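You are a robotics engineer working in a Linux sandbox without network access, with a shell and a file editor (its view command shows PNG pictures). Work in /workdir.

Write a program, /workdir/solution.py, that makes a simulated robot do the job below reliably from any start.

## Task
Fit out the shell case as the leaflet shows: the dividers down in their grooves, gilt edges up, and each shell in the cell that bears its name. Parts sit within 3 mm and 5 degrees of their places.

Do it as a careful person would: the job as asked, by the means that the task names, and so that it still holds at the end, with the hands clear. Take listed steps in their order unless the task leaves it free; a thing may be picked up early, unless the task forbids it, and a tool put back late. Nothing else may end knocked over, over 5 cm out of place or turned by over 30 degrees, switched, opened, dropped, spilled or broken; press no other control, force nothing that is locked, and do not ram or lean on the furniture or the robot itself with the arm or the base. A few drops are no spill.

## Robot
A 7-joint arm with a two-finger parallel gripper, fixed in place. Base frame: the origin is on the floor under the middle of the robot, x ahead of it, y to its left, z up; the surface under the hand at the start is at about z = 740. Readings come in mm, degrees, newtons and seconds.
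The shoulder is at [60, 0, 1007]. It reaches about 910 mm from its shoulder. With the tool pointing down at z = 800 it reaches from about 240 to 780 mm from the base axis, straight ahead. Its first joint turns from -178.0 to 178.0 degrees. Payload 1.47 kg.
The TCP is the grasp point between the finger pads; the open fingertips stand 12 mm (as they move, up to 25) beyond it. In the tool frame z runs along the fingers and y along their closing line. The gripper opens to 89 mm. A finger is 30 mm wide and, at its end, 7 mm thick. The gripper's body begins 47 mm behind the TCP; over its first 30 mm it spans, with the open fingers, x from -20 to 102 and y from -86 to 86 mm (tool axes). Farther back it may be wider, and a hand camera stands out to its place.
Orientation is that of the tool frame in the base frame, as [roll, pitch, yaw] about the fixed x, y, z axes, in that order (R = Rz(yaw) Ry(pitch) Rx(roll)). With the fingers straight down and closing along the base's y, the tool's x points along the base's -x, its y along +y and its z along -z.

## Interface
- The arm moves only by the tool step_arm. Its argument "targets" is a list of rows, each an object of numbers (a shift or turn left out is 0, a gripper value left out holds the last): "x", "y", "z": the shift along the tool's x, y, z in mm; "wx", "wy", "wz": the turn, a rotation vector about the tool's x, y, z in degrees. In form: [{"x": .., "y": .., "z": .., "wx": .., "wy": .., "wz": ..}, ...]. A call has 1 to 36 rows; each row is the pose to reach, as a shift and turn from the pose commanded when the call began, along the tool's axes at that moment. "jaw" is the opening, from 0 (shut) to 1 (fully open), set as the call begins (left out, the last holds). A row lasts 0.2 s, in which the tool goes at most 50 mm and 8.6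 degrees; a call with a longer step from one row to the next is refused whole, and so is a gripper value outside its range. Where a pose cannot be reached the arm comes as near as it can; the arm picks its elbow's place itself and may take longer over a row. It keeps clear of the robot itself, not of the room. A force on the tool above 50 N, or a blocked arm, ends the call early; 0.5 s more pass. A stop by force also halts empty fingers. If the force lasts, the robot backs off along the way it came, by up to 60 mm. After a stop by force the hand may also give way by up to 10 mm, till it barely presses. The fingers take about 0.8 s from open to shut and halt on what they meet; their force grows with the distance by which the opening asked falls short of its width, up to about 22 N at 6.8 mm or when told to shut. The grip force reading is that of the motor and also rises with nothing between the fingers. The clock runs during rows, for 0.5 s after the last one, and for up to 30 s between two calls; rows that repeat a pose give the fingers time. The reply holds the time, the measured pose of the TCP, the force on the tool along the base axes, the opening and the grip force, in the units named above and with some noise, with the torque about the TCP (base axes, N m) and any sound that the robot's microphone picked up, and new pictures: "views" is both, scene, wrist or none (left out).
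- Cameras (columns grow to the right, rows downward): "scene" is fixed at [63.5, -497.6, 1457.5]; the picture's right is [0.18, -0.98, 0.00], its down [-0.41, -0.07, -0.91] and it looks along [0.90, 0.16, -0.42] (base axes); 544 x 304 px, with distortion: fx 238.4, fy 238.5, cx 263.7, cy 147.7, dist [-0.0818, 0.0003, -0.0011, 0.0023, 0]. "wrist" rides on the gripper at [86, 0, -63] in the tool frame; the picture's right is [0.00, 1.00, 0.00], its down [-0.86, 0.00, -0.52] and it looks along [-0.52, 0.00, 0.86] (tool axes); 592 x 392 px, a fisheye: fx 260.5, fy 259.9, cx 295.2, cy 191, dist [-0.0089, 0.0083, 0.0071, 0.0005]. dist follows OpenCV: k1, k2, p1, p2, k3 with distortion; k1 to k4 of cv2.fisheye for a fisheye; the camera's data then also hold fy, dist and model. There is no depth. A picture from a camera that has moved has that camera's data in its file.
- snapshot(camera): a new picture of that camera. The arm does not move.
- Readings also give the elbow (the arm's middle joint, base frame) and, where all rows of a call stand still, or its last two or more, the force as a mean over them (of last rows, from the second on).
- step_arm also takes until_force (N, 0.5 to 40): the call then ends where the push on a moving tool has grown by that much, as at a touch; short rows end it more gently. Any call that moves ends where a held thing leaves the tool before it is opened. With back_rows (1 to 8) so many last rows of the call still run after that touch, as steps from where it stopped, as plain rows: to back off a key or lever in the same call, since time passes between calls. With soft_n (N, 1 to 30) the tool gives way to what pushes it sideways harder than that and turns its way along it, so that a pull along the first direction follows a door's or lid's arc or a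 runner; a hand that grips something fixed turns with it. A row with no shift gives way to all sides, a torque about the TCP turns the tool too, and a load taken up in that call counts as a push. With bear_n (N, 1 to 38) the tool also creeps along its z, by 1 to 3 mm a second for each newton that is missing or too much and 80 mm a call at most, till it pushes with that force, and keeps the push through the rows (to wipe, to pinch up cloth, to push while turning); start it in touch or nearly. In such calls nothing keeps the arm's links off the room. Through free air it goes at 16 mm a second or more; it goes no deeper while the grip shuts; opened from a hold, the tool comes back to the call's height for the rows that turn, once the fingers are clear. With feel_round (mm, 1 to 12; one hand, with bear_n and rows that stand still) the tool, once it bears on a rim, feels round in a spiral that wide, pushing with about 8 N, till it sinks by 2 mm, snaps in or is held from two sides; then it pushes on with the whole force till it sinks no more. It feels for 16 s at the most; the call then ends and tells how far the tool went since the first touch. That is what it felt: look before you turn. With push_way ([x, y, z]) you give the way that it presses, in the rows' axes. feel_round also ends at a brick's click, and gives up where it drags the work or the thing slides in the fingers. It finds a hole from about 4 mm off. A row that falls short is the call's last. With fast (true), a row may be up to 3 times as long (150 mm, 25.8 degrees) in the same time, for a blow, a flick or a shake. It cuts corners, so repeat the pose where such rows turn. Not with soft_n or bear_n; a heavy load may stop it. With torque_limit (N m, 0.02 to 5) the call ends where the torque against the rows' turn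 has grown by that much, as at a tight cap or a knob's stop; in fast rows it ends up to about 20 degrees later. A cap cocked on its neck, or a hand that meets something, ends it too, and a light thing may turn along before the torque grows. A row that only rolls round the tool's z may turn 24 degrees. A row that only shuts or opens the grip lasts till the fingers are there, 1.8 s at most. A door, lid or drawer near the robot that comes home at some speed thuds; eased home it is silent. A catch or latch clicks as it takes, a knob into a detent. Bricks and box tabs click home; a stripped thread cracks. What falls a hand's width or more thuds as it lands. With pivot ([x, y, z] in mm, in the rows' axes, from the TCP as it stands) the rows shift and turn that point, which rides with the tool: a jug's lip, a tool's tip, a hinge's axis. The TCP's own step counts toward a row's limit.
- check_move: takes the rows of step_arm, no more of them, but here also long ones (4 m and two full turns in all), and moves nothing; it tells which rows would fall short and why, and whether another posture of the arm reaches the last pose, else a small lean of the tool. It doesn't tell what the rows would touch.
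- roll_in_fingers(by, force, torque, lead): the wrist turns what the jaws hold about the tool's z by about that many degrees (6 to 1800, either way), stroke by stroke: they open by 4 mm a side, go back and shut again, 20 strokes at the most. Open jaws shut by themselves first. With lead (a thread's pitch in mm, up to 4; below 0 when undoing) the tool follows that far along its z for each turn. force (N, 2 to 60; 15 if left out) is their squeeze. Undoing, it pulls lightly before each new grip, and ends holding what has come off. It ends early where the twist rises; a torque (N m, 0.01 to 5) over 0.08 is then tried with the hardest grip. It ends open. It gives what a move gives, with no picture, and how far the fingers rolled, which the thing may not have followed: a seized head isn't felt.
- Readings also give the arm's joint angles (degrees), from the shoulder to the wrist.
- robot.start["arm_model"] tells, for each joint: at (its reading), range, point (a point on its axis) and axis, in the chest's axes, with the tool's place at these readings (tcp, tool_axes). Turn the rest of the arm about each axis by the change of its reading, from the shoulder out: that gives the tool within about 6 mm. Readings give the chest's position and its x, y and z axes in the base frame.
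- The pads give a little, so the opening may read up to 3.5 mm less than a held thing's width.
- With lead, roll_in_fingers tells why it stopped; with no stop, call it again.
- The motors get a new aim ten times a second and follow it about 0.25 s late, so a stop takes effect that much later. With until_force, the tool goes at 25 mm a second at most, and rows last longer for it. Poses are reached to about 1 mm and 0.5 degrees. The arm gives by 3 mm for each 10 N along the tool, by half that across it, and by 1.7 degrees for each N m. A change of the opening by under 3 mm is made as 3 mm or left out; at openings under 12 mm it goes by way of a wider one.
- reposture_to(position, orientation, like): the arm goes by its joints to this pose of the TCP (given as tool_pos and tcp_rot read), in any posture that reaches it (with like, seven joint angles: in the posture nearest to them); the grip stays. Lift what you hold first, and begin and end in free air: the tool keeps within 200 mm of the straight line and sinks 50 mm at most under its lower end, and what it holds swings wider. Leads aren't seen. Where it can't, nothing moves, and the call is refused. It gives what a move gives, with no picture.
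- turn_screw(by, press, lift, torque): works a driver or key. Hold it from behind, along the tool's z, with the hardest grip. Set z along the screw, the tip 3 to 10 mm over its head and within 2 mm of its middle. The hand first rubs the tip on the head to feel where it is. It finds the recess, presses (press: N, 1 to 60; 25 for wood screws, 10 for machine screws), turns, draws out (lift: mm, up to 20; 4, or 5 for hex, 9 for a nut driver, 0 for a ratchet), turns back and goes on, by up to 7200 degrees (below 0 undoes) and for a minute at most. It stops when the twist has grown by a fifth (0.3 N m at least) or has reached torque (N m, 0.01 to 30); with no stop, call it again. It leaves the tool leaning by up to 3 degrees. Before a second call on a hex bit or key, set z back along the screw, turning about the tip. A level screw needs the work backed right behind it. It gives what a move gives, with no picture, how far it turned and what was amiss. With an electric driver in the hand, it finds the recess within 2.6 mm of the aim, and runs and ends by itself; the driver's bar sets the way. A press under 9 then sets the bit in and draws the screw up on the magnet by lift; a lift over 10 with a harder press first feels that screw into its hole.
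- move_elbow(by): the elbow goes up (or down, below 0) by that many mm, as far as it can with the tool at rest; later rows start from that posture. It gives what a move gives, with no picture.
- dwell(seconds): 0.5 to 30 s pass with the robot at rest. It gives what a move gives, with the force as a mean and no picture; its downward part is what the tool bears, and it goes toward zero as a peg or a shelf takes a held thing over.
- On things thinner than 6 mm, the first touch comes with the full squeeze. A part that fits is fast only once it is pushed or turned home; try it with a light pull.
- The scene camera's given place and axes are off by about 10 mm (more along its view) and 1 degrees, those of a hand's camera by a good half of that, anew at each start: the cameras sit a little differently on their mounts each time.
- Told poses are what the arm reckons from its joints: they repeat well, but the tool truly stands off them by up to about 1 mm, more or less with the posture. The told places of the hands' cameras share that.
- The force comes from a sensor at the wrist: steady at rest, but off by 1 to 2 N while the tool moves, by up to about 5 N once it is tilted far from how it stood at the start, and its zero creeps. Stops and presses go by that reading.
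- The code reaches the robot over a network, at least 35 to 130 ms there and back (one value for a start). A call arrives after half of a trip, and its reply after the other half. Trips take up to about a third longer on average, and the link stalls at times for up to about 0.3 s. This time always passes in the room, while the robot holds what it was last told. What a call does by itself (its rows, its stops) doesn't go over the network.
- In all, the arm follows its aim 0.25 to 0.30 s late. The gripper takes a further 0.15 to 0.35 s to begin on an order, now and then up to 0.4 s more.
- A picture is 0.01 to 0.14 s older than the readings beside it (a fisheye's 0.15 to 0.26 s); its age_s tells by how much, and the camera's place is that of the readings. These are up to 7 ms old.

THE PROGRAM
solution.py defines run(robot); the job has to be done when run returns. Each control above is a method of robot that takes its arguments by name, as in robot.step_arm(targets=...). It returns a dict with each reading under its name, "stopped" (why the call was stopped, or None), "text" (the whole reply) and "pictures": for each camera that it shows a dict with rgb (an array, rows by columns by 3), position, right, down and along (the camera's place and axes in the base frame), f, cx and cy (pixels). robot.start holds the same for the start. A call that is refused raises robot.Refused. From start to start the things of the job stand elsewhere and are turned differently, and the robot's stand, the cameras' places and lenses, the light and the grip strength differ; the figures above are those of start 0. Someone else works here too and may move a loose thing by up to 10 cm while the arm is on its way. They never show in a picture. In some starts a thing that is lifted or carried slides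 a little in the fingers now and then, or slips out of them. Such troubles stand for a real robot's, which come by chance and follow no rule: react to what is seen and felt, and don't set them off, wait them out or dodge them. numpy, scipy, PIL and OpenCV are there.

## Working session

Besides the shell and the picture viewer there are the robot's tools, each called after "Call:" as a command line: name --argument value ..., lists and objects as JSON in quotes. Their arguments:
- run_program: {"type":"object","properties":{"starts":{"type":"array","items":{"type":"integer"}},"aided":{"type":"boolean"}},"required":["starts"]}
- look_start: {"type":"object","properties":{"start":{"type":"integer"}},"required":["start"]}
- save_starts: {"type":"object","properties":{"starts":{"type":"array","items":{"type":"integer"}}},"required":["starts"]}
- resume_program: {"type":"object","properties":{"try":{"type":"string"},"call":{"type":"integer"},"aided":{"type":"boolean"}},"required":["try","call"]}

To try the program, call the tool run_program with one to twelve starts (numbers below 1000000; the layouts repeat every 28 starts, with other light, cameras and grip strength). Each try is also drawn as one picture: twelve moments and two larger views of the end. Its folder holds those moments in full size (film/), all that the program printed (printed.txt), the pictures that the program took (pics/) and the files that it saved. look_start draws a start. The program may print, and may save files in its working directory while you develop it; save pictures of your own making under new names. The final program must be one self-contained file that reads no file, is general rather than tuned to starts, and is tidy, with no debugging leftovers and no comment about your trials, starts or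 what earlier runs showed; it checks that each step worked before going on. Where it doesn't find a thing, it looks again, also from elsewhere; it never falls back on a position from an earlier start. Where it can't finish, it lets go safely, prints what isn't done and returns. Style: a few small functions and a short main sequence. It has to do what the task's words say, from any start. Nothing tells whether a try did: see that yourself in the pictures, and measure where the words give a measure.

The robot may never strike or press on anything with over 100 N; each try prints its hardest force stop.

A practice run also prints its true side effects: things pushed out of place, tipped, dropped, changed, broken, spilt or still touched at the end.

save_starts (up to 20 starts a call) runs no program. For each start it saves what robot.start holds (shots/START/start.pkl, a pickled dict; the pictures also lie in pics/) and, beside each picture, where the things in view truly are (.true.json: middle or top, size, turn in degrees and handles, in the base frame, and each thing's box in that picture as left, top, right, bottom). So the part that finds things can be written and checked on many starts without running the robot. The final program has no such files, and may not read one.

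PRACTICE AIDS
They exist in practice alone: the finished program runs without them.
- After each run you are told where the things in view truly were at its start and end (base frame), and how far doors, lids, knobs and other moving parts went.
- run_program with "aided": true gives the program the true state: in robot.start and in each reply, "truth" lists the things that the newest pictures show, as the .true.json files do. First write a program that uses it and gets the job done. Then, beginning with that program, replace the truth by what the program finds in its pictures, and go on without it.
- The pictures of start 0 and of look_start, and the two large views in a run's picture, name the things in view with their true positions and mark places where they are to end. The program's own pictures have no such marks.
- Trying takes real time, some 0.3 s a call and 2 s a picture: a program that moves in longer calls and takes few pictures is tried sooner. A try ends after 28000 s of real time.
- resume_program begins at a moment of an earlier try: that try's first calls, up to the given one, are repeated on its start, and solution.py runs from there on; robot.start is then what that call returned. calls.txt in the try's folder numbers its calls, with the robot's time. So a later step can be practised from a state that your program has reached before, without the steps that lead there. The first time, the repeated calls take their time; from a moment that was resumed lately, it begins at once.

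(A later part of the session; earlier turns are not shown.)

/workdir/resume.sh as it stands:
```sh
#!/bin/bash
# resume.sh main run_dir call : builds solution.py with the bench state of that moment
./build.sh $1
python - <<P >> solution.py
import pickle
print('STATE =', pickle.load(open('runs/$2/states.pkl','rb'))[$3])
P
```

```bash
cd /workdir && ls && wc -l src/*.py && cat build.sh res.py ed.py lib.py st.py
```

```text
__pycache__
avg.pkl
ba0.py
build.sh
cam0.py
caserows.pkl
cl.py
col.py
coldata.pkl
dbg.txt
details.pkl
draws.py
ds.py
ed.py
explib.py
geo0.py
incell.py
layouts.py
lib.py
mkviews.py
mont.py
mount0.pkl
mounts.pkl
nres.py
offs.py
olives.pkl
pics
plan_test.py
res.py
resume.sh
runs
shellviews.pkl
shots
show.py
slides.py
solution.py
src
src_ctx5
src_ctx6
src_ctx7
src_ctx9a
st.py
start0
summ.py
t.py
t1.py
t2.py
topviews.pkl
tr.py
truemounts.pkl
view
   294 src/a_core.py
   126 src/b_fit.py
   275 src/c_case.py
   238 src/d_div.py
    63 src/dev.py
   193 src/e_shellsee.py
   235 src/f_shellmove.py
   292 src/g_fallen.py
   113 src/h_place.py
    27 src/x_collect.py
    31 src/x_drop.py
    22 src/x_exp.py
    35 src/x_flip.py
    53 src/x_grip.py
    53 src/x_ins.py
    48 src/x_main.py
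    48 src/x_nudge.py
    25 src/x_prof.py
    23 src/x_rec.py
    51 src/x_tumble.py
     7 src/x_up.py
  2252 total
#!/bin/bash
cd /workdir; cat src/[a-w]_*.py $1 src/dev.py > solution.py; python3 -m py_compile solution.py
# res.py main run_dir call : like resume.sh, adding the olive's first sighting where the state lacks it
import sys,pickle,re,subprocess
from lib import *
main,d,call=sys.argv[1],sys.argv[2],int(sys.argv[3])
st=dict(pickle.load(open(f'runs/{d}/states.pkl','rb'))[call])
if not st.get('backs'):
    run,s=d[:3],int(d.split('start')[1]); L=RL(run,s); sh=SHELLS[-1]
    for l in open(f'runs/{d}/dbg.txt'):
        if re.match(r'(\d+)  see olive',l):
            k=int(l.split()[0]); v=VV(L[k][1]); near=pose_of(*[float(x) for x in re.findall(r'\[([^\]]*)\]',l)[-1].split()][:3])
            st['backs']={'olive':np.round(speckles(v,sh,measure_shell(v,sh,near,np.array(st['case'])).pose).astype(float),2).tolist()}; break
for a in sys.argv[4:]: exec(a)
subprocess.run(['./build.sh',main]); open('solution.py','a').write(f'STATE = {st}\n')
import re
def sub(path, old, new):
    path='src/'+path; s=open(path).read(); assert s.count(old)==1,(path,old,s.count(old)); open(path,'w').write(s.replace(old,new))
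def fn(path, name, new):
    path='src/'+path; s=open(path).read(); i=s.index(f'def {name}('); m=re.search(r'\n\n\n(?=\S)',s[i:]); j=i+m.start()+1 if m else len(s)
    open(path,'w').write(s[:i]+new.lstrip('\n')+s[j:] if new else s[:i]+s[j+2:])
import glob
for f in sorted(glob.glob('src/[a-w]_*.py')): exec(compile(open(f).read(),f,'exec'))
from ds import *
np.set_printoptions(precision=2,suppress=True,linewidth=200)
Z=np.zeros(6)
def tpose(r,name,z=None):
    t=[q for q in r['truth'] if name in q['name']][0]
    return pose_of(*t['centre'][:2],t['centre'][2] if z is None else z,t['yaw'])
def dbg(*a): print(*a)
def RL(run,s):
    L=log(s,run); return {t[0]:(t[1],r) for t,r in L if t!='start'}
def VV(r): return View(r,r['mount'])
def draw(v,pts,col=(255,0,0),im=None,k=2):
    if im is None: im=cv2.resize(np.clip(v.rgb,0,255).astype(np.uint8),None,fx=k,fy=k,interpolation=cv2.INTER_CUBIC)
    for p in v.project(np.array(pts)): cv2.circle(im,(int(round((p[0]+.5)*k-.5)),int(round((p[1]+.5)*k-.5))),1,col,-1)
    return im
import pickle, numpy as np, sys
def load(run, call, main='src/x_main.py'):
    import glob
    src=''.join(open(f).read() for f in sorted(glob.glob('src/[a-w]_*.py')))+open(main).read()
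    G={}; exec(compile(src,'sol','exec'),G); G['dbg']=lambda *a: print(*a); G['PEEK']=lambda *a:None
    st=pickle.load(open(f'runs/{run}/states.pkl','rb'))[call]
    b=G['Bench'].__new__(G['Bench']); b.fallen=set(); b.in_hand=None
    for k,v in st.items():
        if k=='shells': b.shells={q:np.array(v[q.name]) for q in G['SHELLS'] if q.name in v}
        elif k in('fallen','in_hand','mount'): pass
        else: setattr(b,k,np.array(v) if isinstance(v,list) else v)
    G['S']={q.name.split()[0]:q for q in G['SHELLS']}
    return G,b
np.set_printoptions(precision=1, suppress=True, linewidth=200)
```

```bash
cd /workdir && cat src/a_core.py src/b_fit.py
```

```text
"""Fit out the shell case: long dividers, short dividers, then the nine shells.

Lengths are in mm and angles in degrees. A pose is [x, y, z, yaw, pitch, roll]; for the tool,
yaw is the heading of its camera side, and pitch and roll lean the fingers ahead and to the left.
"""
import collections
import copy
import itertools

import cv2
import numpy as np
from scipy import ndimage, optimize
from scipy.spatial.transform import Rotation

TABLE = 740.0
SHOULDER = np.array([60.0, 0.0, 1007.0])
FULL_GAP = 89.0
TEAL, WHITE = np.float32([86, 130, 130]), 265
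UP = np.array([0.0, 0.0, 1.0, 0.0, 0.0, 0.0])


class Trouble(Exception):
    """A step did not work as planned."""


# ---------------------------------------------------------------- geometry

def wrap(angle, period=360.0):
    return (angle + period / 2) % period - period / 2


def heading(angle):
    return np.array([np.cos(np.radians(angle)), np.sin(np.radians(angle))])


def bearing(vector):
    return np.degrees(np.arctan2(vector[1], vector[0]))


def azimuth(point):
    return bearing(point[:2] - SHOULDER[:2])


def distance(a, b):
    return np.hypot(a[0] - b[0], a[1] - b[1])


def unit(vectors):
    return vectors / np.linalg.norm(vectors, axis=-1, keepdims=True)


def pose_of(x, y, z, yaw=0.0, pitch=0.0, roll=0.0):
    return np.array([x, y, z, yaw, pitch, roll], float)


def axes(pose):
    return Rotation.from_euler("ZYX", [pose[3], -pose[4], pose[5]], degrees=True).as_matrix()


def tool_axes(pose):
    return axes(pose) * [1, -1, -1]


def to_world(pose, points):
    return np.asarray(points) @ axes(pose).T + pose[:3]


def to_local(pose, points):
    return (np.asarray(points) - pose[:3]) @ axes(pose)


def pose_from(position, frame, near=0.0):
    """The pose with these axes; of the yaws that are full turns apart, the one nearest to near."""
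    yaw, pitch, roll = Rotation.from_matrix(frame).as_euler("ZYX", degrees=True)
    return pose_of(*position, near + wrap(yaw - near), -pitch, roll)


def compose(a, b):
    """The pose b, given in the frame a, as a pose in the frame that a is given in."""
    return pose_from(to_world(a, b[:3]), axes(a) @ axes(b), a[3] + b[3])


def inverse(pose):
    return pose_from(to_local(pose, np.zeros(3)), axes(pose).T, -pose[3])


def relative(frame, pose):
    return compose(inverse(frame), pose)


def moved(pose, ahead=0.0, left=0.0, up=0.0, turn=0.0):
    """The pose shifted level along and across its heading, raised and turned."""
    shift = ahead * heading(pose[3]) + left * heading(pose[3] + 90)
    return pose + pose_of(*shift, up, turn)


def turned_about(pose, pivot, angle):
    return compose(pose_of(*pivot[:2], 0, angle), pose - pose_of(*pivot[:2], 0))


def aligned(pose, yaw):
    """The pose, or the same turned end for end, whichever heads nearer to the yaw."""
    return moved(pose, turn=yaw + wrap(pose[3] - yaw, 180) - pose[3])


def unwound(pose):
    """The same tool pose, with the yaw that keeps the last joint nearest to its middle."""
    return pose + pose_of(0, 0, 0, azimuth(pose) + wrap(pose[3] - azimuth(pose)) - pose[3])


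def tip_length(gap):
    """How far the fingertips stand beyond the TCP; they swing on links of 55 mm."""
    return np.sqrt(55.0 ** 2 - ((gap - 18) / 2) ** 2) - 29.7


def reachable(pose, spare=0.0):
    """Whether the arm takes this tool pose, elbow up and clear of its limits, with some to spare."""
    frame = tool_axes(pose)
    fingers = frame[:, 2]
    flange = pose[:3] - 247 * fingers - SHOULDER
    forearm = unit(flange)
    for _ in range(4):
        offset = unit(forearm - (forearm @ fingers) * fingers)
        wrist = flange - 76 * offset
        span, out = np.linalg.norm(wrist), np.hypot(*wrist[:2])
        bend = np.arccos(np.clip((span ** 2 + 351.2 ** 2 - 297.7 ** 2) / (702.4 * span), -1, 1))
        slope = np.arctan2(wrist[2], out) - bend - np.radians(12.7)
        forearm = np.r_[wrist[:2] / out * np.cos(slope), np.sin(slope)]
    near = azimuth(pose) - pose[3]
    last_joint = near + wrap(-bearing(offset @ frame) - near)
    return (160 + spare < span < 642 - spare and out > 115 + spare and abs(last_joint) < 162
            and forearm @ fingers < np.cos(np.radians(14 + spare)) and offset @ flange > 0)


# ---------------------------------------------------------------- pictures

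def balanced(rgb):
    """The picture with its exposure and colour cast evened out on the teal table.

    The camera flattens its highlights, so these change less than the darker values.
    """
    red, green, blue = rgb.transpose(2, 0, 1)
    table = (green > 40) & (green > 1.2 * red) & (np.abs(blue - green) < 0.14 * green)
    if table.sum() < 2000:
        return rgb
    gain = np.log(1 - TEAL / WHITE) / np.log(1 - np.median(rgb[table], axis=0) / WHITE)
    return WHITE * (1 - (1 - rgb / WHITE) ** gain)


class View:
    """A picture of the hand camera; mount is the camera's pose in the tool's frame."""

    def __init__(self, reply, mount):
        self.data = reply["pictures"]["wrist"]
        self.rgb = balanced(self.data["rgb"].astype(np.float32))
        self.tool, self.gap = measured_pose(reply), reply["finger_gap"]
        self.remount(mount)

    def remount(self, mount):
        camera = compose(self.tool, mount)
        self.mount, self.position, self.frame = mount, camera[:3], axes(camera)

    def project(self, points):
        local = (points - self.position) @ self.frame
        radius = np.hypot(local[..., 0], local[..., 1]) + 1e-9
        angle = np.arctan2(radius, local[..., 2])
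        scale = angle * np.polyval([*self.data["dist"][::-1], 1], angle ** 2) / radius
        focal, middle = [self.data["f"], self.data["fy"]], [self.data["cx"], self.data["cy"]]
        return local[..., :2] * scale[..., None] * focal + middle

    def sees(self, points):
        """Which points lie inside the picture and not behind the hand."""
        pixels = self.project(points)
        height, width = self.rgb.shape[:2]
        inside = (pixels[..., 1] > 3) & (pixels[..., 1] < height - 45)
        inside &= np.hypot(pixels[..., 0] - width / 2, pixels[..., 1] - height / 2) < 0.47 * width
        eye = to_local(self.tool, self.position)
        ray = to_local(self.tool, points) - eye
        for front in (17.0, -17.0):
            part = (front - eye[0]) / np.minimum(ray[..., :1], -1e-6)
            hit = eye + ray * part
            side, above_tip = np.abs(hit[..., 1]) - self.gap / 2, hit[..., 2] + tip_length(self.gap)
            inside &= ~((part[..., 0] < 1) & (above_tip > -3) & (side > -5)
                        & (side < np.where(above_tip > 36, 60, 16)))
        return inside

    def colours(self, points):
        return sample(self.rgb, self.project(points))


def sample(image, pixels):
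    pixels = pixels.astype(np.float32)
    return cv2.remap(image, pixels[..., 0], pixels[..., 1], cv2.INTER_LINEAR)


def grid(pose, half_x, half_y, step):
    """A raster of points in the pose's plane; columns run along its x, rows along its y."""
    x, y = np.meshgrid(np.arange(-half_x, half_x + step / 2, step),
                       np.arange(-half_y, half_y + step / 2, step))
    return to_world(pose, np.dstack([x, y, 0 * x]))


# ---------------------------------------------------------------- the arm

def measured_pose(reply):
    frame = Rotation.from_euler("xyz", reply["tcp_rot"], degrees=True).as_matrix() * [1, -1, -1]
    place = np.array(reply["tool_pos"])
    return pose_from(place, frame, azimuth(place) - reply["joint angles"][6])


def told_mount(reply):
    camera = reply["pictures"]["wrist"]
    frame = np.array([camera[key] for key in ("right", "down", "along")]).T
    return relative(measured_pose(reply), pose_from(camera["position"], frame))


class Arm:
    """Moves the tool to poses in the base frame; aim is the pose last commanded."""

    def __init__(self, robot):
        self.robot, self.reply = robot, robot.start
        self.aim, self.mount = self.pose, told_mount(self.reply)

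    @property
    def pose(self):
        return measured_pose(self.reply)

    @property
    def gap(self):
        return self.reply["finger_gap"]

    @property
    def force(self):
        return np.array(self.reply["force"])

    @property
    def holding(self):
        return self.gap > 3 and self.reply["grip_force"] > 8

    def follow(self, poses, **options):
        """Run the poses as the rows of one call. True if the call was stopped early."""
        frame, rows = tool_axes(self.aim), []
        for pose in poses:
            turn = Rotation.from_matrix(frame.T @ tool_axes(pose)).as_rotvec(degrees=True)
            shift = (pose - self.aim)[:3] @ frame
            rows.append(dict(zip(("x", "y", "z", "wx", "wy", "wz"), np.r_[shift, turn].tolist())))
        self.reply = self.robot.step_arm(targets=rows, **options)
        stopped = self.reply["stopped"] is not None
        way = np.concatenate([np.linspace(*row, 50) for row in zip([self.aim, *poses], poses)])
        self.aim = way[np.linalg.norm(way - self.pose, axis=1).argmin() if stopped else -1]
        if np.any(np.abs(self.pose - self.aim) > [6, 6, 6, 3, 3, 3]):
            self.aim, stopped = self.pose, True
        elif "bear_n" in options:
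            self.aim = self.pose
        return stopped

    def slide(self, goal, step=40.0, **options):
        """Go straight to the goal, by at most step a row. True if stopped on the way."""
        change = goal - self.aim
        count = max(np.linalg.norm(change[:3]) / step, np.abs(change[3:]).sum() / 8, 1)
        poses = np.linspace(self.aim, goal, int(np.ceil(count)) + 1)[1:]
        return any(self.follow(poses[i:i + 20], **options) for i in range(0, len(poses), 20))

    def go(self, goal, step=40.0, **options):
        if self.slide(goal, step, **options):
            raise Trouble(f"the arm stopped on its way: {self.reply['stopped']}")

    def feel_down(self, goal, beyond, force=3.0):
        """Come down on the goal, or up to beyond it. Gives how far over it something was met."""
        for height, step in ((5, 3), (-beyond, 1.5)):
            if self.aim[2] > goal[2] + height:
                if self.slide(goal + height * UP, step, until_force=force):
                    break
        return self.pose[2] - goal[2]

    def open_to(self, gap, pose=None):
        poses = [self.aim if pose is None else pose] * 2
        self.follow(poses, jaw=float(np.clip(gap / FULL_GAP, 0, 1)))

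    def straighten(self):
        """Take the present pose anew with the elbow up, in line with the shoulder and the hand."""
        way = azimuth(self.aim)
        like = [way, 10, 0, 120, 0, 50, wrap(way - self.aim[3])]
        try:
            self.reply = self.robot.reposture_to(position=self.reply["tool_pos"],
                                                 orientation=self.reply["tcp_rot"],
                                                 like=np.float64(like).tolist())
        except self.robot.Refused:
            return
        self.aim = self.pose

    def look(self):
        self.follow([self.aim] * 2, views="wrist")
        return View(self.reply, self.mount)


# ---------------------------------------------------------------- finding things by colour

def tint(rgb):
    """Red over green, blue over green and brightness, all as logarithms."""
    red, green, blue = np.moveaxis(np.log(rgb + 12), -1, 0)
    return np.stack([red - green, blue - green, (red + green + blue) / 3], axis=-1)


def paint(usual, spread):
    """A function that tells how like this tint a colour is, from 0 to 1."""
    return lambda rgb: np.exp(-0.5 * np.sum(((tint(rgb) - usual) / spread) ** 2, axis=-1))


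CLOTH = paint((-0.38, 0.00, 4.8), (0.12, 0.08, 1.0))
FELT = paint((-0.37, 0.29, 4.8), (0.16, 0.11, 1.0))
ROSEWOOD = paint((0.42, -0.15, 4.2), (0.22, 0.12, 0.7))
PAPER = paint((-0.03, -0.02, 5.3), (0.10, 0.08, 0.5))


def gold(rgb):
    return np.clip((np.minimum(rgb[..., 0], rgb[..., 1]) - rgb[..., 2] - 38) / 44, 0, 1)


def patch(half_x, half_y, x=0.0, y=0.0, step=2.0):
    return grid(pose_of(x, y, 0), half_x, half_y, step).reshape(-1, 3)


def border(half_x, half_y):
    return np.concatenate([patch(half_x, 0, y=side * half_y) for side in (-1, 1)]
                          + [patch(0, half_y, x=side * half_x) for side in (-1, 1)])


def everywhere(points):
    return True


def search(view, pattern, area, half, step, turns, allowed=everywhere, telling=everywhere):
    """Where in the area a pattern of (paint, weight, spots) shows best; gives score and pose.

    Allowed tells where its middle may lie, and telling which points of the view count.
    """
    margin = int(max(np.linalg.norm(spots, axis=1).max() for *_, spots in pattern) / step) + 1
    points = grid(area, half[0] + margin * step, half[1] + margin * step, step)
    colours, seen = view.colours(points), view.sees(points) & telling(points)
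    maps = {like: np.float32(like(colours) * seen) for like in {part[0] for part in pattern}}
    middles = points[margin:-margin, margin:-margin]
    wanted = allowed(middles)
    found = []
    for turn in turns:
        kernels = {like: np.zeros((2 * margin + 1,) * 2, np.float32) for like in maps}
        for like, weight, spots in pattern:
            cells = np.rint(to_world(pose_of(0, 0, 0, turn), spots) / step).astype(int) + margin
            np.add.at(kernels[like], (cells[:, 1], cells[:, 0]), weight / len(spots))
        scores = wanted * sum(cv2.matchTemplate(maps[p], kernels[p], cv2.TM_CCORR) for p in maps)
        best = np.unravel_index(scores.argmax(), scores.shape)
        found.append((scores[best], pose_of(*middles[best], area[3] + turn)))
    return best_of(found)


def best_of(scored):
    return max(scored, key=lambda item: item[0])


# ---------------------------------------------------------------- measuring things by their edges

def edge(start, end, across, channel, spacing=4.0):
    """Rows of [point, direction, across, channel]; the colour channel rises across the edge."""
    start, end = np.array(start, float), np.array(end, float)
    points = np.linspace(start, end, max(int(np.linalg.norm(end - start) / spacing) + 1, 3))
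    return np.array([[point, unit(end - start), across, channel] for point in points])


def trace(view, pose, edges, reach):
    """Look within reach (pixels) of each edge point; gives edges, pixels found and normals."""
    points = to_world(pose, edges[:, 0])
    pixels = view.project(points)
    along, across = (view.project(points + edges[:, i] @ axes(pose).T) - pixels for i in (1, 2))
    normals = unit(along)[:, ::-1] * [1, -1]
    normals *= np.sign(np.sum(normals * across, axis=1, keepdims=True))
    steps = np.arange(-reach - 3, reach + 3.1, 0.5)
    lines = pixels[:, None] + normals[:, None] * steps[:, None]
    profiles = np.einsum("nkc,nc->nk", sample(view.rgb, lines), edges[:, 3])
    rise = ndimage.gaussian_filter1d(profiles, 1.8, order=1)[:, 5:-5]
    peak = rise[:, 1:-1].argmax(axis=1) + 1
    before, top, after = (rise[np.arange(len(peak)), peak + i] for i in (-1, 0, 1))
    found = view.sees(points) & (top > 1.2) & (top >= np.maximum(before, after))
    shift = steps[peak + 5] + 0.25 * (before - after) / np.minimum(before - 2 * top + after, -1e-6)
    return edges[found], (pixels + normals * shift[:, None])[found], normals[found]


def fit(views, model, pose, freedom, reaches=(14, 6, 3), loose_mount=False):
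    """Fit the model's edges to the views; gives the share that fits, and the pose.

    Freedom is how far each value of the pose may be off, along the pose's own axes. Blur may shift
    all gilt edges alike. The share is the smaller of those for edges that face along x and along y.
    """
    scale = np.r_[freedom, np.array([6, 6, 8, 1, 1, 1]) * loose_mount]
    mount, change = views[0].mount, np.zeros(13)

    def placed(change):
        for view in views:
            view.remount(compose(mount, (change[:12] * scale)[6:]))
        return compose(pose, (change[:12] * scale)[:6])

    def misses(change):
        place = placed(change)
        return np.concatenate([
            np.sum((view.project(to_world(place, found[:, 0])) - pixels) * normals, axis=1)
            + 0.3 * change[12] * np.trunc(found[:, 3, 2])
            for view, (found, pixels, normals) in zip(views, traces)])

    def count(edges):
        return np.bincount(np.abs(edges[:, 2, :2]).argmax(axis=1), minlength=2)

    place = pose
    for reach in reaches:
        edges = [model(to_local(place, view.position)) for view in views]
        traces = [trace(view, place, rows, reach) for view, rows in zip(views, edges)]
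        change = optimize.least_squares(lambda c: np.r_[misses(c) * 6 / reach, c], change,
                                        loss="soft_l1" if reach > 4 else "cauchy", xtol=1e-4).x
        place = placed(change)
    in_view = sum(count(e[view.sees(to_world(place, e[:, 0]))]) for view, e in zip(views, edges))
    fitting = count(np.concatenate([found for found, *_ in traces])[np.abs(misses(change)) < 1])
    return (fitting / np.maximum(in_view, 3)).min(), place
```

```bash
cd /workdir && cat src/c_case.py src/d_div.py
```

```text
# ---------------------------------------------------------------- the case and the leaflet

RIM, FLOOR = 774.0, 746.7
OUTSIDE, INSIDE = np.array([130.0, 112.0]), np.array([118.0, 100.0])
CELL = np.array([81.0, 69.0])
WHOLE_TABLE = pose_of(560, 80, RIM), (340, 660)
GILT = np.array([0.5, 0.5, -1])
LEVEL = np.array([10, 10, 0, 3, 0, 0])
CASE = [(FELT, 0.4, patch(96, 78, step=6)), (ROSEWOOD, 0.4, border(124, 106)),
        (CLOTH, 0.2, border(146, 128))]
LEAFLET = [(PAPER, 0.6, patch(2, 204, x=6)), (CLOTH, 0.4, patch(4, 204, x=-9)),
           (PAPER, -0.1, patch(2, 8, 6, 224)), (PAPER, -0.1, patch(2, 8, 6, -224))]


def case_edges(eye, divided=False):
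    """The edges of the case's rim as seen from eye (origin on the rim), and of its gilt grid."""
    edges = []
    for axis, side in itertools.product((0, 1), (-1, 1)):
        out, along, pitch = np.eye(3)[axis] * side, np.eye(3)[1 - axis], CELL[1 - axis]
        lines = [(OUTSIDE[axis], (-1, eye @ out < OUTSIDE[axis], 0)), (INSIDE[axis], (1, 0, -0.5))]
        lines += [(CELL[axis] / 2 - 3 * face, face * GILT) for face in (-1, 1)] * divided
        for (offset, channel), cell in itertools.product(lines, (-1, 0, 1)):
            middle, half = out * offset + along * pitch * cell, along * (pitch / 2 - 8)
            edges.append(edge(middle - half, middle + half, out, channel))
    return np.concatenate(edges)


def in_case(case, points, margin=0):
    return np.all(np.abs(to_local(case, points)[..., :2]) < OUTSIDE + margin, axis=-1)


def cell_middle(case, points):
    """The middle of the nearest cell, in the case's frame."""
    return np.clip(np.rint(to_local(case, points)[..., :2] / CELL), -1, 1) * CELL


def against_ground(view, case, points):
    """Which points the camera sees against the cloth or a cell's floor, not the case's wood."""
    rays = points - view.position
    ends = [view.position + rays * (z - view.position[2]) / rays[..., 2:] for z in (FLOOR, RIM)]
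    middle = cell_middle(case, ends[0])
    in_cell = [np.abs(to_local(case, end)[..., :2] - middle) < CELL / 2 - 4 for end in ends]
    return np.all(in_cell, axis=(0, -1)) | ~(in_case(case, ends[0], 2) | in_case(case, ends[1], 2))


def label_score(view, case):
    """How white the strips are where the names stand, if the case reads this way round."""
    strips = np.stack([patch(100, 3, y=row * CELL[1] + 25) for row in (-1, 0)])
    points = to_world(case - (RIM - FLOOR) * UP, strips)
    return np.sum(PAPER(view.colours(points)) * view.sees(points))


def spot_case(view):
    score, case = search(view, CASE, *WHOLE_TABLE, 5, range(0, 180, 4))
    return case if score > 0.4 else None


def spot_leaflet(view):
    """How well the leaflet shows, and the middle of its lower front edge, heading into it."""
    return search(view, LEAFLET, pose_of(820, 100, TABLE), (150, 450), 3, range(-30, 31, 2))


# ---------------------------------------------------------------- keeping clear

def box(pose, half_x, half_y, height):
    """An obstacle that stands on the table: the pose of its middle, and its half sizes."""
    return pose_of(*pose[:2], TABLE + height / 2, pose[3]), np.array([half_x, half_y, height / 2])


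def hand_points(gap):
    """Points on the fingers, their links, the hand's body and its camera, in the tool's frame."""
    tip, inner = -tip_length(gap), gap / 2
    blocks = [(np.linspace(-15, 15, 7), inner + np.array([0, 3.5, 7]), tip + np.arange(0, 37, 4)),
              ([-8, -3, 3, 8], [inner + 10.4, inner + 13.8], tip + np.arange(8, 37, 4)),
              ([-15, 0, 15], [inner + 14, inner + 24], [tip + 40]),
              ([-20, 0, 20], [0, inner + 20, inner + 42], [47, 85]),
              ([-40, 40], [0, 40], [80, 160, 240]), ([70, 104], [0, 22], [45, 85]),
              ([-85], [0, 25], [110, 190])]
    half = np.array([point for block in blocks for point in itertools.product(*block)])
    return np.r_[half, half * [1, -1, 1]]


def clearance(pose, gap, obstacles):
    """How near the hand comes to any of the obstacles; below zero it runs into one."""
    points, nearest = to_world(pose, hand_points(gap)), np.inf
    for middle, half in obstacles:
        beyond = np.abs(to_local(middle, points)) - half
        gaps = np.linalg.norm(np.maximum(beyond, 0), axis=1) + np.minimum(beyond.max(axis=1), 0)
        nearest = min(nearest, gaps.min())
    return nearest


def walls(case, divided=True):
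    """The case's walls, and its dividers, as obstacles."""
    lines = [(124, 0, 6, 112), (0, 106, 130, 6), *[(40.5, 0, 3, 100), (0, 34.5, 118, 3)] * divided]
    return [box(moved(case, x * side, y * side), half_x, half_y, RIM - TABLE)
            for x, y, half_x, half_y in lines for side in (-1, 1)]


def leaning_face(foot):
    """The leaflet as an obstacle, with some room to spare."""
    face = compose(foot + pose_of(0, 0, 0, 0, -25), pose_of(90, 0, 150))
    return face, np.array([100.0, 222.0, 170.0])


# ---------------------------------------------------------------- looking around

CRUISE = 850.0
SWERVES = sorted(itertools.product((0, 30, -30, 60, -60, -100, -150), (0, 0.5, 1)),
                 key=lambda swerve: abs(swerve[0]) + 140 * swerve[1])
STATIONS = [pose_of(*(SHOULDER[:2] + out * heading(way)), z, way, pitch)
            for way, out, z, pitch in ((45, 540, 990, 33), (10, 540, 990, 33), (-25, 540, 990, 33),
                                       (-40, 400, 980, 0), (0, 400, 980, 0), (40, 400, 980, 0))]


class Bench:
    """The arm, and where things were last seen."""

    def __init__(self, robot):
        self.arm = Arm(robot)
        self.case = self.leaflet = self.rack = self.rack_middle = None
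        self.taken_at = self.in_hand = None
        self.rack_turn, self.roll_axis, self.divided = 0, 0, False
        self.shells, self.fallen, self.backs = {}, set(), {}

    def move_case(self, case):
        """Note a new place of the case, and of the shells that lie in it."""
        for shell, pose in self.shells.items():
            if in_case(self.case, pose[:3]):
                self.shells[shell] = compose(case, relative(self.case, pose))
        self.case = case

    def leave(self, place):
        """Note where the shell in the hand is left; if it is gone already, it has fallen."""
        if not self.arm.holding:
            self.fallen.add(self.in_hand)
        self.shells[self.in_hand], self.in_hand = place, None

    def allows(self, pose, gap=FULL_GAP, spare=0.0):
        return reachable(pose, spare) and (
            self.leaflet is None or clearance(pose, gap, [leaning_face(self.leaflet)]) > 0)

    def route(self, start, goal):
        """Poses by way of which the tool crosses over: straight, swerving, or leaning less."""
        steps = np.linspace(0, 1, 6)[1:, None]
        for spare, (out, upright), part in itertools.product((8, 0), SWERVES, (0.25, 0)):
            vias = [start + t * (goal - start) for t in (part, 1 - part)]
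            vias = [via + pose_of(*out * heading(azimuth(via)), 2 * upright * via[4], 0,
                                  -upright * via[4]) for via in vias]
            legs = [(start, vias[0], 0), (*vias, spare), (goal, vias[1], 0)]
            if all(self.allows(pose, self.arm.gap, margin)
                   for a, b, margin in legs for pose in a + steps * (b - a)):
                return vias if out or upright else []
        return []

    def travel(self, goal, height):
        """Rise to the height, cross over, and go on to the goal."""
        arm = self.arm
        ends = [np.r_[p[:2], max(p[2], height), p[3:]] for p in (arm.aim, goal)]
        for pose in (ends[0], *self.route(*ends), ends[1], goal):
            if np.abs(pose - arm.aim).max() > 0.05:
                arm.go(pose)
        arm.aim = arm.aim + 0.3 * (arm.pose - arm.aim)

    def look_from(self, pose):
        arm = self.arm
        joints = arm.reply["joint angles"]
        if not arm.holding and (abs(joints[2]) > 50 or joints[5] < 0):
            way = azimuth(arm.aim)
            arm.slide(np.r_[arm.aim[:2], max(arm.aim[2], CRUISE), arm.aim[3:]])
            arm.slide(pose_of(*(SHOULDER[:2] + 420 * heading(way)), 960, way))
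            arm.straighten()
        self.travel(pose, CRUISE)
        return self.arm.look()

    def look_down(self, target, height, pitches=(25, 33, 15, 5), yaws=None):
        """Look with the camera at this height straight over the target, or as near as it gets."""
        yaws = azimuth(target) + np.array([0, 40, -40, 80, -80]) if yaws is None else yaws
        for back, yaw, pitch in itertools.product(range(0, 301, 20), yaws, pitches):
            pose = unwound(pose_of(*target[:2], TABLE + height, yaw, pitch))
            pose[:3] -= axes(pose) @ [86, 0, 63] + np.r_[back * heading(azimuth(target)), 0]
            if pose[2] > RIM + 35 and self.allows(pose):
                return self.look_from(pose)
        raise Trouble("there is no place to look from")

    def seek(self, what, spot, near=None, views=()):
        """Try spot on the views at hand, from over the last known place, then from all around."""
        close = (self.look_down(near, 260) for _ in range(near is not None))
        for view in itertools.chain(views, close, map(self.look_from, STATIONS)):
            found = spot(view)
            if found is not None:
                return found
        raise Trouble(f"{what} is not to be seen")


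def calibrate(bench):
    """Look at the case from all sides, for its place and the true mounting of the camera."""
    for _ in range(4):
        rough = bench.seek("the case", spot_case, bench.case, [bench.look_down(bench.case, 250)])
        views = [bench.look_down(rough, 250)]
        for turn, height, ahead, left in ((-120, 900, -10, 0), (-120, 835, -25, 0), (0, 835, -25, 0),
                                          (0, 880, -25, -140), (0, 920, 0, 0), (0, 880, -25, 140),
                                          (120, 900, -10, 0), (120, 835, -25, 0)):
            pose = moved(pose_of(*rough[:2], height, azimuth(rough) + turn), ahead, left)
            if bench.allows(pose):
                views.append(bench.look_from(pose))
        share, case = fit(views, case_edges, rough, LEVEL, (20, 10, 5, 3), loose_mount=True)
        bench.case = max((case, moved(case, turn=180)), key=lambda c: label_score(views[0], c))
        if share > 0.8:
            bench.arm.mount = views[0].mount
            return
    raise Trouble("the case cannot be measured")


def get_bearings(bench):
    views = []
    for pose in STATIONS:
        views.insert(0, bench.look_from(pose))
        score, foot = best_of(map(spot_leaflet, views))
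        if score > 0.9 - 0.08 * len(views) and len(views) > 1:
            break
    else:
        raise Trouble("the leaflet is not to be seen")
    bench.leaflet, bench.case = foot, bench.seek("the case", spot_case, views=views)
    calibrate(bench)


def sees_case(bench, view):
    """Measure the case anew in this view. False if it is not where it was."""
    share, case = fit([view], lambda eye: case_edges(eye, bench.divided), bench.case,
                      [10, 10, 2, 3, 0.5, 0.5])
    if share > 0.55:
        bench.move_case(pose_of(*case[:2], RIM, case[3]))
    return share > 0.55


def find_case(bench):
    """Look down on the case and measure it, wherever it stands now."""
    for _ in range(3):
        view = bench.look_down(bench.case, 230)
        if sees_case(bench, view):
            return view
        bench.move_case(aligned(bench.seek("the case", spot_case, bench.case, [view]), bench.case[3]))
    raise Trouble("the case cannot be measured")


def close_on(bench, gap, what):
    """Close the fingers to this gap, and check that they hold something."""
    bench.taken_at = bench.arm.aim
    bench.arm.open_to(gap)
    if not bench.arm.holding:
        raise Trouble(f"the fingers did not get {what}")


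def withdraw(arm):
    arm.slide(np.r_[arm.aim[:2], max(arm.aim[2], RIM + 40), arm.aim[3:]], 12)


def let_go(bench):
    """Set down whatever is held where it was taken from, and lift the hand clear."""
    arm = bench.arm
    try:
        if arm.holding:
            if distance(arm.aim, bench.taken_at) > 3:
                bench.travel(bench.taken_at + 50 * UP, CRUISE)
            arm.feel_down(bench.taken_at, 2)
    except Trouble:
        arm.feel_down(np.r_[arm.aim[:2], TABLE, arm.aim[3:]], 0)
    if bench.in_hand:
        bench.leave(pose_of(*arm.pose[:2], TABLE))
    if arm.holding:
        arm.open_to(arm.gap + 5)
    withdraw(arm)


# ---------------------------------------------------------------- the dividers

HALF_LENGTH = {"long": 122.5, "short": 104.5}
GROOVES = [("long", pose_of(0, 34.5, 0)), ("long", pose_of(0, -34.5, 0)),
           ("short", pose_of(40.5, 0, 0, 90)), ("short", pose_of(-40.5, 0, 0, 90))]
DIVIDER_GAP, SLOT_PITCH, RACK = 28.0, 48.0, (90, 100)


def divider_pattern(kind):
    half = HALF_LENGTH[kind]
    pattern = [(gold, 0.6, patch(half, 0))]
    for side in (-1, 1):
        pattern += [(gold, -0.3, patch(half, 0, y=9 * side)),
                    (gold, 0.2, patch(6, 0, x=(half - 9) * side)),
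                    (gold, -0.2, patch(6, 1, x=(half + 10) * side))]
    return pattern


def divider_edges(kind):
    """The outline of the gilt edge, which the notches cut into three on a long divider."""
    half = HALF_LENGTH[kind]
    edges = []
    for start, end in np.reshape([-half, *[-44, -37, 37, 44] * (kind == "long"), half], (-1, 2)):
        edges += [edge((start + 3, y, 0), (end - 3, y, 0), (0, -y / 3, 0), GILT) for y in (-3, 3)]
        edges += [edge((x, -1, 0), (x, 1, 0), (inward, 0, 0), GILT)
                  for x, inward in ((start, 1), (end, -1))]
    return lambda eye: np.concatenate(edges)


def measure_divider(view, kind, near):
    """The pose of the middle of the gilt edge, if a divider of this kind stands near there."""
    score, rough = search(view, divider_pattern(kind), near, (30, 12), 1.5, np.arange(-3, 3.1, 0.75))
    for start in (rough, near) * int(score > 0.25):
        share, pose = fit([view], divider_edges(kind), start, LEVEL, (8, 5, 3))
        if share > 0.7:
            return pose
    return None


def spot_rack(view, case):
    """Roughly the pose of one of the dividers that stand outside the case."""
    score, line = search(view, divider_pattern("short"), *WHOLE_TABLE, 3, range(0, 180, 2),
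                         lambda points: ~in_case(case, points))
    return line if score > 0.35 else None


def racked_dividers(bench, count):
    """The kinds and poses of the dividers in the rack, from the nearest to the farthest."""
    found = []
    for height in (240, 290, 200):
        line = bench.seek("the rack", lambda view: spot_rack(view, bench.case), bench.rack)
        view, found = bench.look_down(line, height), []
        line = search(view, divider_pattern("short"), line, (30, 24), 2, range(-8, 9))[1]
        for slot in range(-3, 4):
            for kind in HALF_LENGTH:
                pose = measure_divider(view, kind, moved(line, left=SLOT_PITCH * slot))
                if pose is not None and not in_case(bench.case, pose[:3]):
                    found.append((kind, pose))
                    break
        if len(found) >= count:
            break
    if found:
        bench.rack = np.mean([pose for _, pose in found], axis=0)
    return sorted(found, key=lambda item: distance(item[1], SHOULDER))


def divider_grips():
    """Tool poses in a divider's frame, the handiest first."""
    grips = []
    for offset, pitch in itertools.product((13, 6, 0, -8, -20, -30, -45, -60), range(0, 41, 5)):
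        lean = pose_of(offset, 0, -23 if offset > -50 else -17, 0, pitch)
        grip = compose(lean + 15 * np.sin(np.radians(pitch)) * UP, tip_length(6) * UP)
        grips.append((abs(pitch - 24) + abs(offset - 13 + pitch / 3), grip))
    return [grip for _, grip in sorted(grips, key=lambda item: item[0])]


def gripping_pose(bench, divider, grip, obstacles=()):
    """A tool pose that holds the divider so, from either end, with room to lift it; or None."""
    poses = [unwound(compose(moved(divider, turn=turn), grip)) for turn in (0, 180)]
    for pose in sorted(poses, key=lambda pose: abs(pose[3] - azimuth(pose))):
        if bench.allows(pose) and bench.allows(pose + 60 * UP) and clearance(pose, 14, obstacles) > 2:
            return pose
    return None


def seating_pose(bench, kind, groove, grip):
    around = walls(bench.case, False) + walls(bench.case)[6:] * (kind == "short")
    return gripping_pose(bench, compose(bench.case, groove), grip, around)


def plan_divider(bench, kind, divider, groove):
    """A grip that suits both where the divider stands and its groove; or None."""
    return next((grip for grip in divider_grips() if gripping_pose(bench, divider, grip) is not None
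                 and seating_pose(bench, kind, groove, grip) is not None), None)


def grip_divider(bench, kind, divider, grip, pose):
    """Measure the divider once more from just over the tool pose, and take hold of it."""
    arm = bench.arm
    arm.open_to(50)
    divider = measure_divider(bench.look_from(pose + 60 * UP), kind, divider)
    if divider is None:
        raise Trouble(f"the {kind} divider is no longer where it was")
    pose = compose(aligned(divider, pose[3]), grip)
    arm.open_to(DIVIDER_GAP)
    arm.go(pose + 30 * UP)
    arm.go(pose, 3, until_force=5)
    close_on(bench, 0, f"the {kind} divider")


def turn_rack(bench, handle, angles):
    """Turn the rack on the spot, by the first of the angles that suits, holding a short divider."""
    side = np.sign(to_local(handle, bench.rack_middle[:3])[1])
    middle = moved(handle, left=1.5 * SLOT_PITCH * side)
    for angle, grip in itertools.product(angles, divider_grips()):
        start = gripping_pose(bench, handle, grip)
        turns = np.linspace(0, angle, 20)
        if start is not None and all(bench.allows(turned_about(start, middle, t)) for t in turns):
            grip_divider(bench, "short", handle, grip, start)
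            stopped = bench.arm.follow([turned_about(bench.arm.aim, middle, t) for t in turns[1:]],
                                       until_force=12)
            bench.rack_turn += bench.arm.aim[3] - bench.taken_at[3]
            bench.arm.open_to(DIVIDER_GAP)
            withdraw(bench.arm)
            if not stopped:
                return
            break
    raise Trouble("the rack cannot be turned")


def fetch_divider(bench, kind, groove, left):
    """Take the farthest divider of this kind out of the rack, which holds so many; gives the grip.

    A rack that is partly out of reach is turned, and turned back before the last one is taken.
    """
    for _ in range(4):
        racked = racked_dividers(bench, left)
        divider = next((pose for name, pose in racked[::-1] if name == kind), None)
        if divider is None:
            raise Trouble(f"there is no {kind} divider in the rack")
        if len(racked) == len(GROOVES):
            bench.rack_middle = bench.rack
        grip = plan_divider(bench, kind, divider, groove)
        if len(racked) == 1 and abs(bench.rack_turn) > 8:
            turn_rack(bench, divider, [-bench.rack_turn])
        elif grip is None:
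            turn_rack(bench, racked[0][1], [
                angle for angle in sorted(range(-90, 91, 10), key=abs)[1:] if all(
                    plan_divider(bench, name, turned_about(pose, bench.rack_middle, angle * share),
                                 groove) is not None
                    for name, pose in racked for share in (0.65, 1))])
        else:
            grip_divider(bench, kind, divider, grip, gripping_pose(bench, divider, grip))
            return grip
    raise Trouble(f"the {kind} divider is out of reach")


def aim_divider(bench, kind, groove, grip):
    """Bring the held divider just over its groove; gives the tool pose that seats it."""
    arm, held = bench.arm, inverse(grip)
    for _ in range(3):
        pose = seating_pose(bench, kind, groove, grip)
        if pose is None:
            break
        bench.travel(pose + 45 * UP, RIM + 55)
        view = arm.look()
        if not sees_case(bench, view):
            find_case(bench)
            continue
        divider = fit([view], divider_edges(kind), compose(view.tool, held), [4, 2, 0, 1, 0, 0],
                      (10, 5, 3))[1]
        held = relative(view.tool, divider)
        dbg('held', compose(grip, held), arm.gap)
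        pose = compose(aligned(compose(bench.case, groove), pose[3]), inverse(held))
        arm.go(pose + 33 * UP, 10)
        return pose
    raise Trouble(f"the {kind} divider cannot be brought over its groove")


def lower_divider(arm, seat):
    """Lower the divider into its groove, trying a little to each side where it catches."""
    shifts = np.array([(0, 0.6, 0, 0), (0.7, 0, 0, 0), (0, 0.4, 0, 0.3), (0, 0.4, 0, -0.3),
                       (0, 1.3, 0, 0), (1.5, 0, 0, 0), (2.5, 0, 0, 0)])
    for shift in [(), *(side * shift for shift in shifts for side in (1, -1))]:
        pose = moved(seat, *shift)
        arm.slide(pose + min(arm.aim[2] + 2.5 - seat[2], 33) * UP)
        arm.slide(pose - UP, 1, until_force=2.2)
        if 2 < arm.pose[2] - seat[2] < 20:
            dbg('  push', round(arm.pose[2] - seat[2], 1))
            arm.slide(pose - UP, 1, until_force=7)
        dbg('  lower', shift, round(arm.pose[2] - seat[2], 1), arm.reply['force'], arm.reply['ft_torque'])
        if not arm.holding:
            break
        if arm.pose[2] < seat[2] + 5:
            return
    raise Trouble("the divider does not go into its groove")


def pressed_home(bench, kind, groove):
    """Press on the gilt edge with shut fingers. True if it is level with the rim."""
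    arm = bench.arm
    seats = (seating_pose(bench, kind, groove, grip) for grip in divider_grips())
    seat = next((seat for seat in seats if seat is not None), None)
    if seat is None:
        raise Trouble(f"the {kind} divider is out of reach in the case")
    touch = seat + (RIM - to_world(seat, [-15, 0, -tip_length(0)])[2]) * UP
    arm.open_to(0)
    bench.travel(touch + 15 * UP, CRUISE)
    height = arm.feel_down(touch, 5, 8)
    withdraw(arm)
    dbg('pressed', round(height, 1))
    return abs(height) < 2


def fit_divider(bench, index):
    """Set a divider into its groove, until it is seen and felt to be down in it."""
    kind, groove = GROOVES[index]
    arm = bench.arm
    for _ in range(4):
        arm.open_to(FULL_GAP)
        view, seat = find_case(bench), compose(bench.case, groove)
        line = to_world(seat, patch(HALF_LENGTH[kind] - 10, 1))[None]
        if gold(view.colours(line)[view.sees(line)]).mean() > 0.5 and pressed_home(bench, kind, groove):
            return
        divider = measure_divider(view, kind, seat)
        if divider is None:
            grip = fetch_divider(bench, kind, groove, len(GROOVES) - index)
        else:
            grip = plan_divider(bench, kind, divider, groove)
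            grip_divider(bench, kind, divider, grip, gripping_pose(bench, divider, grip))
        arm.go(arm.aim + 15 * UP, 5)
        arm.go(arm.aim + 35 * UP, 15)
        lower_divider(arm, aim_divider(bench, kind, groove, grip))
        arm.open_to(14)
        withdraw(arm)
    raise Trouble(f"the {kind} divider is not down in its groove")
```

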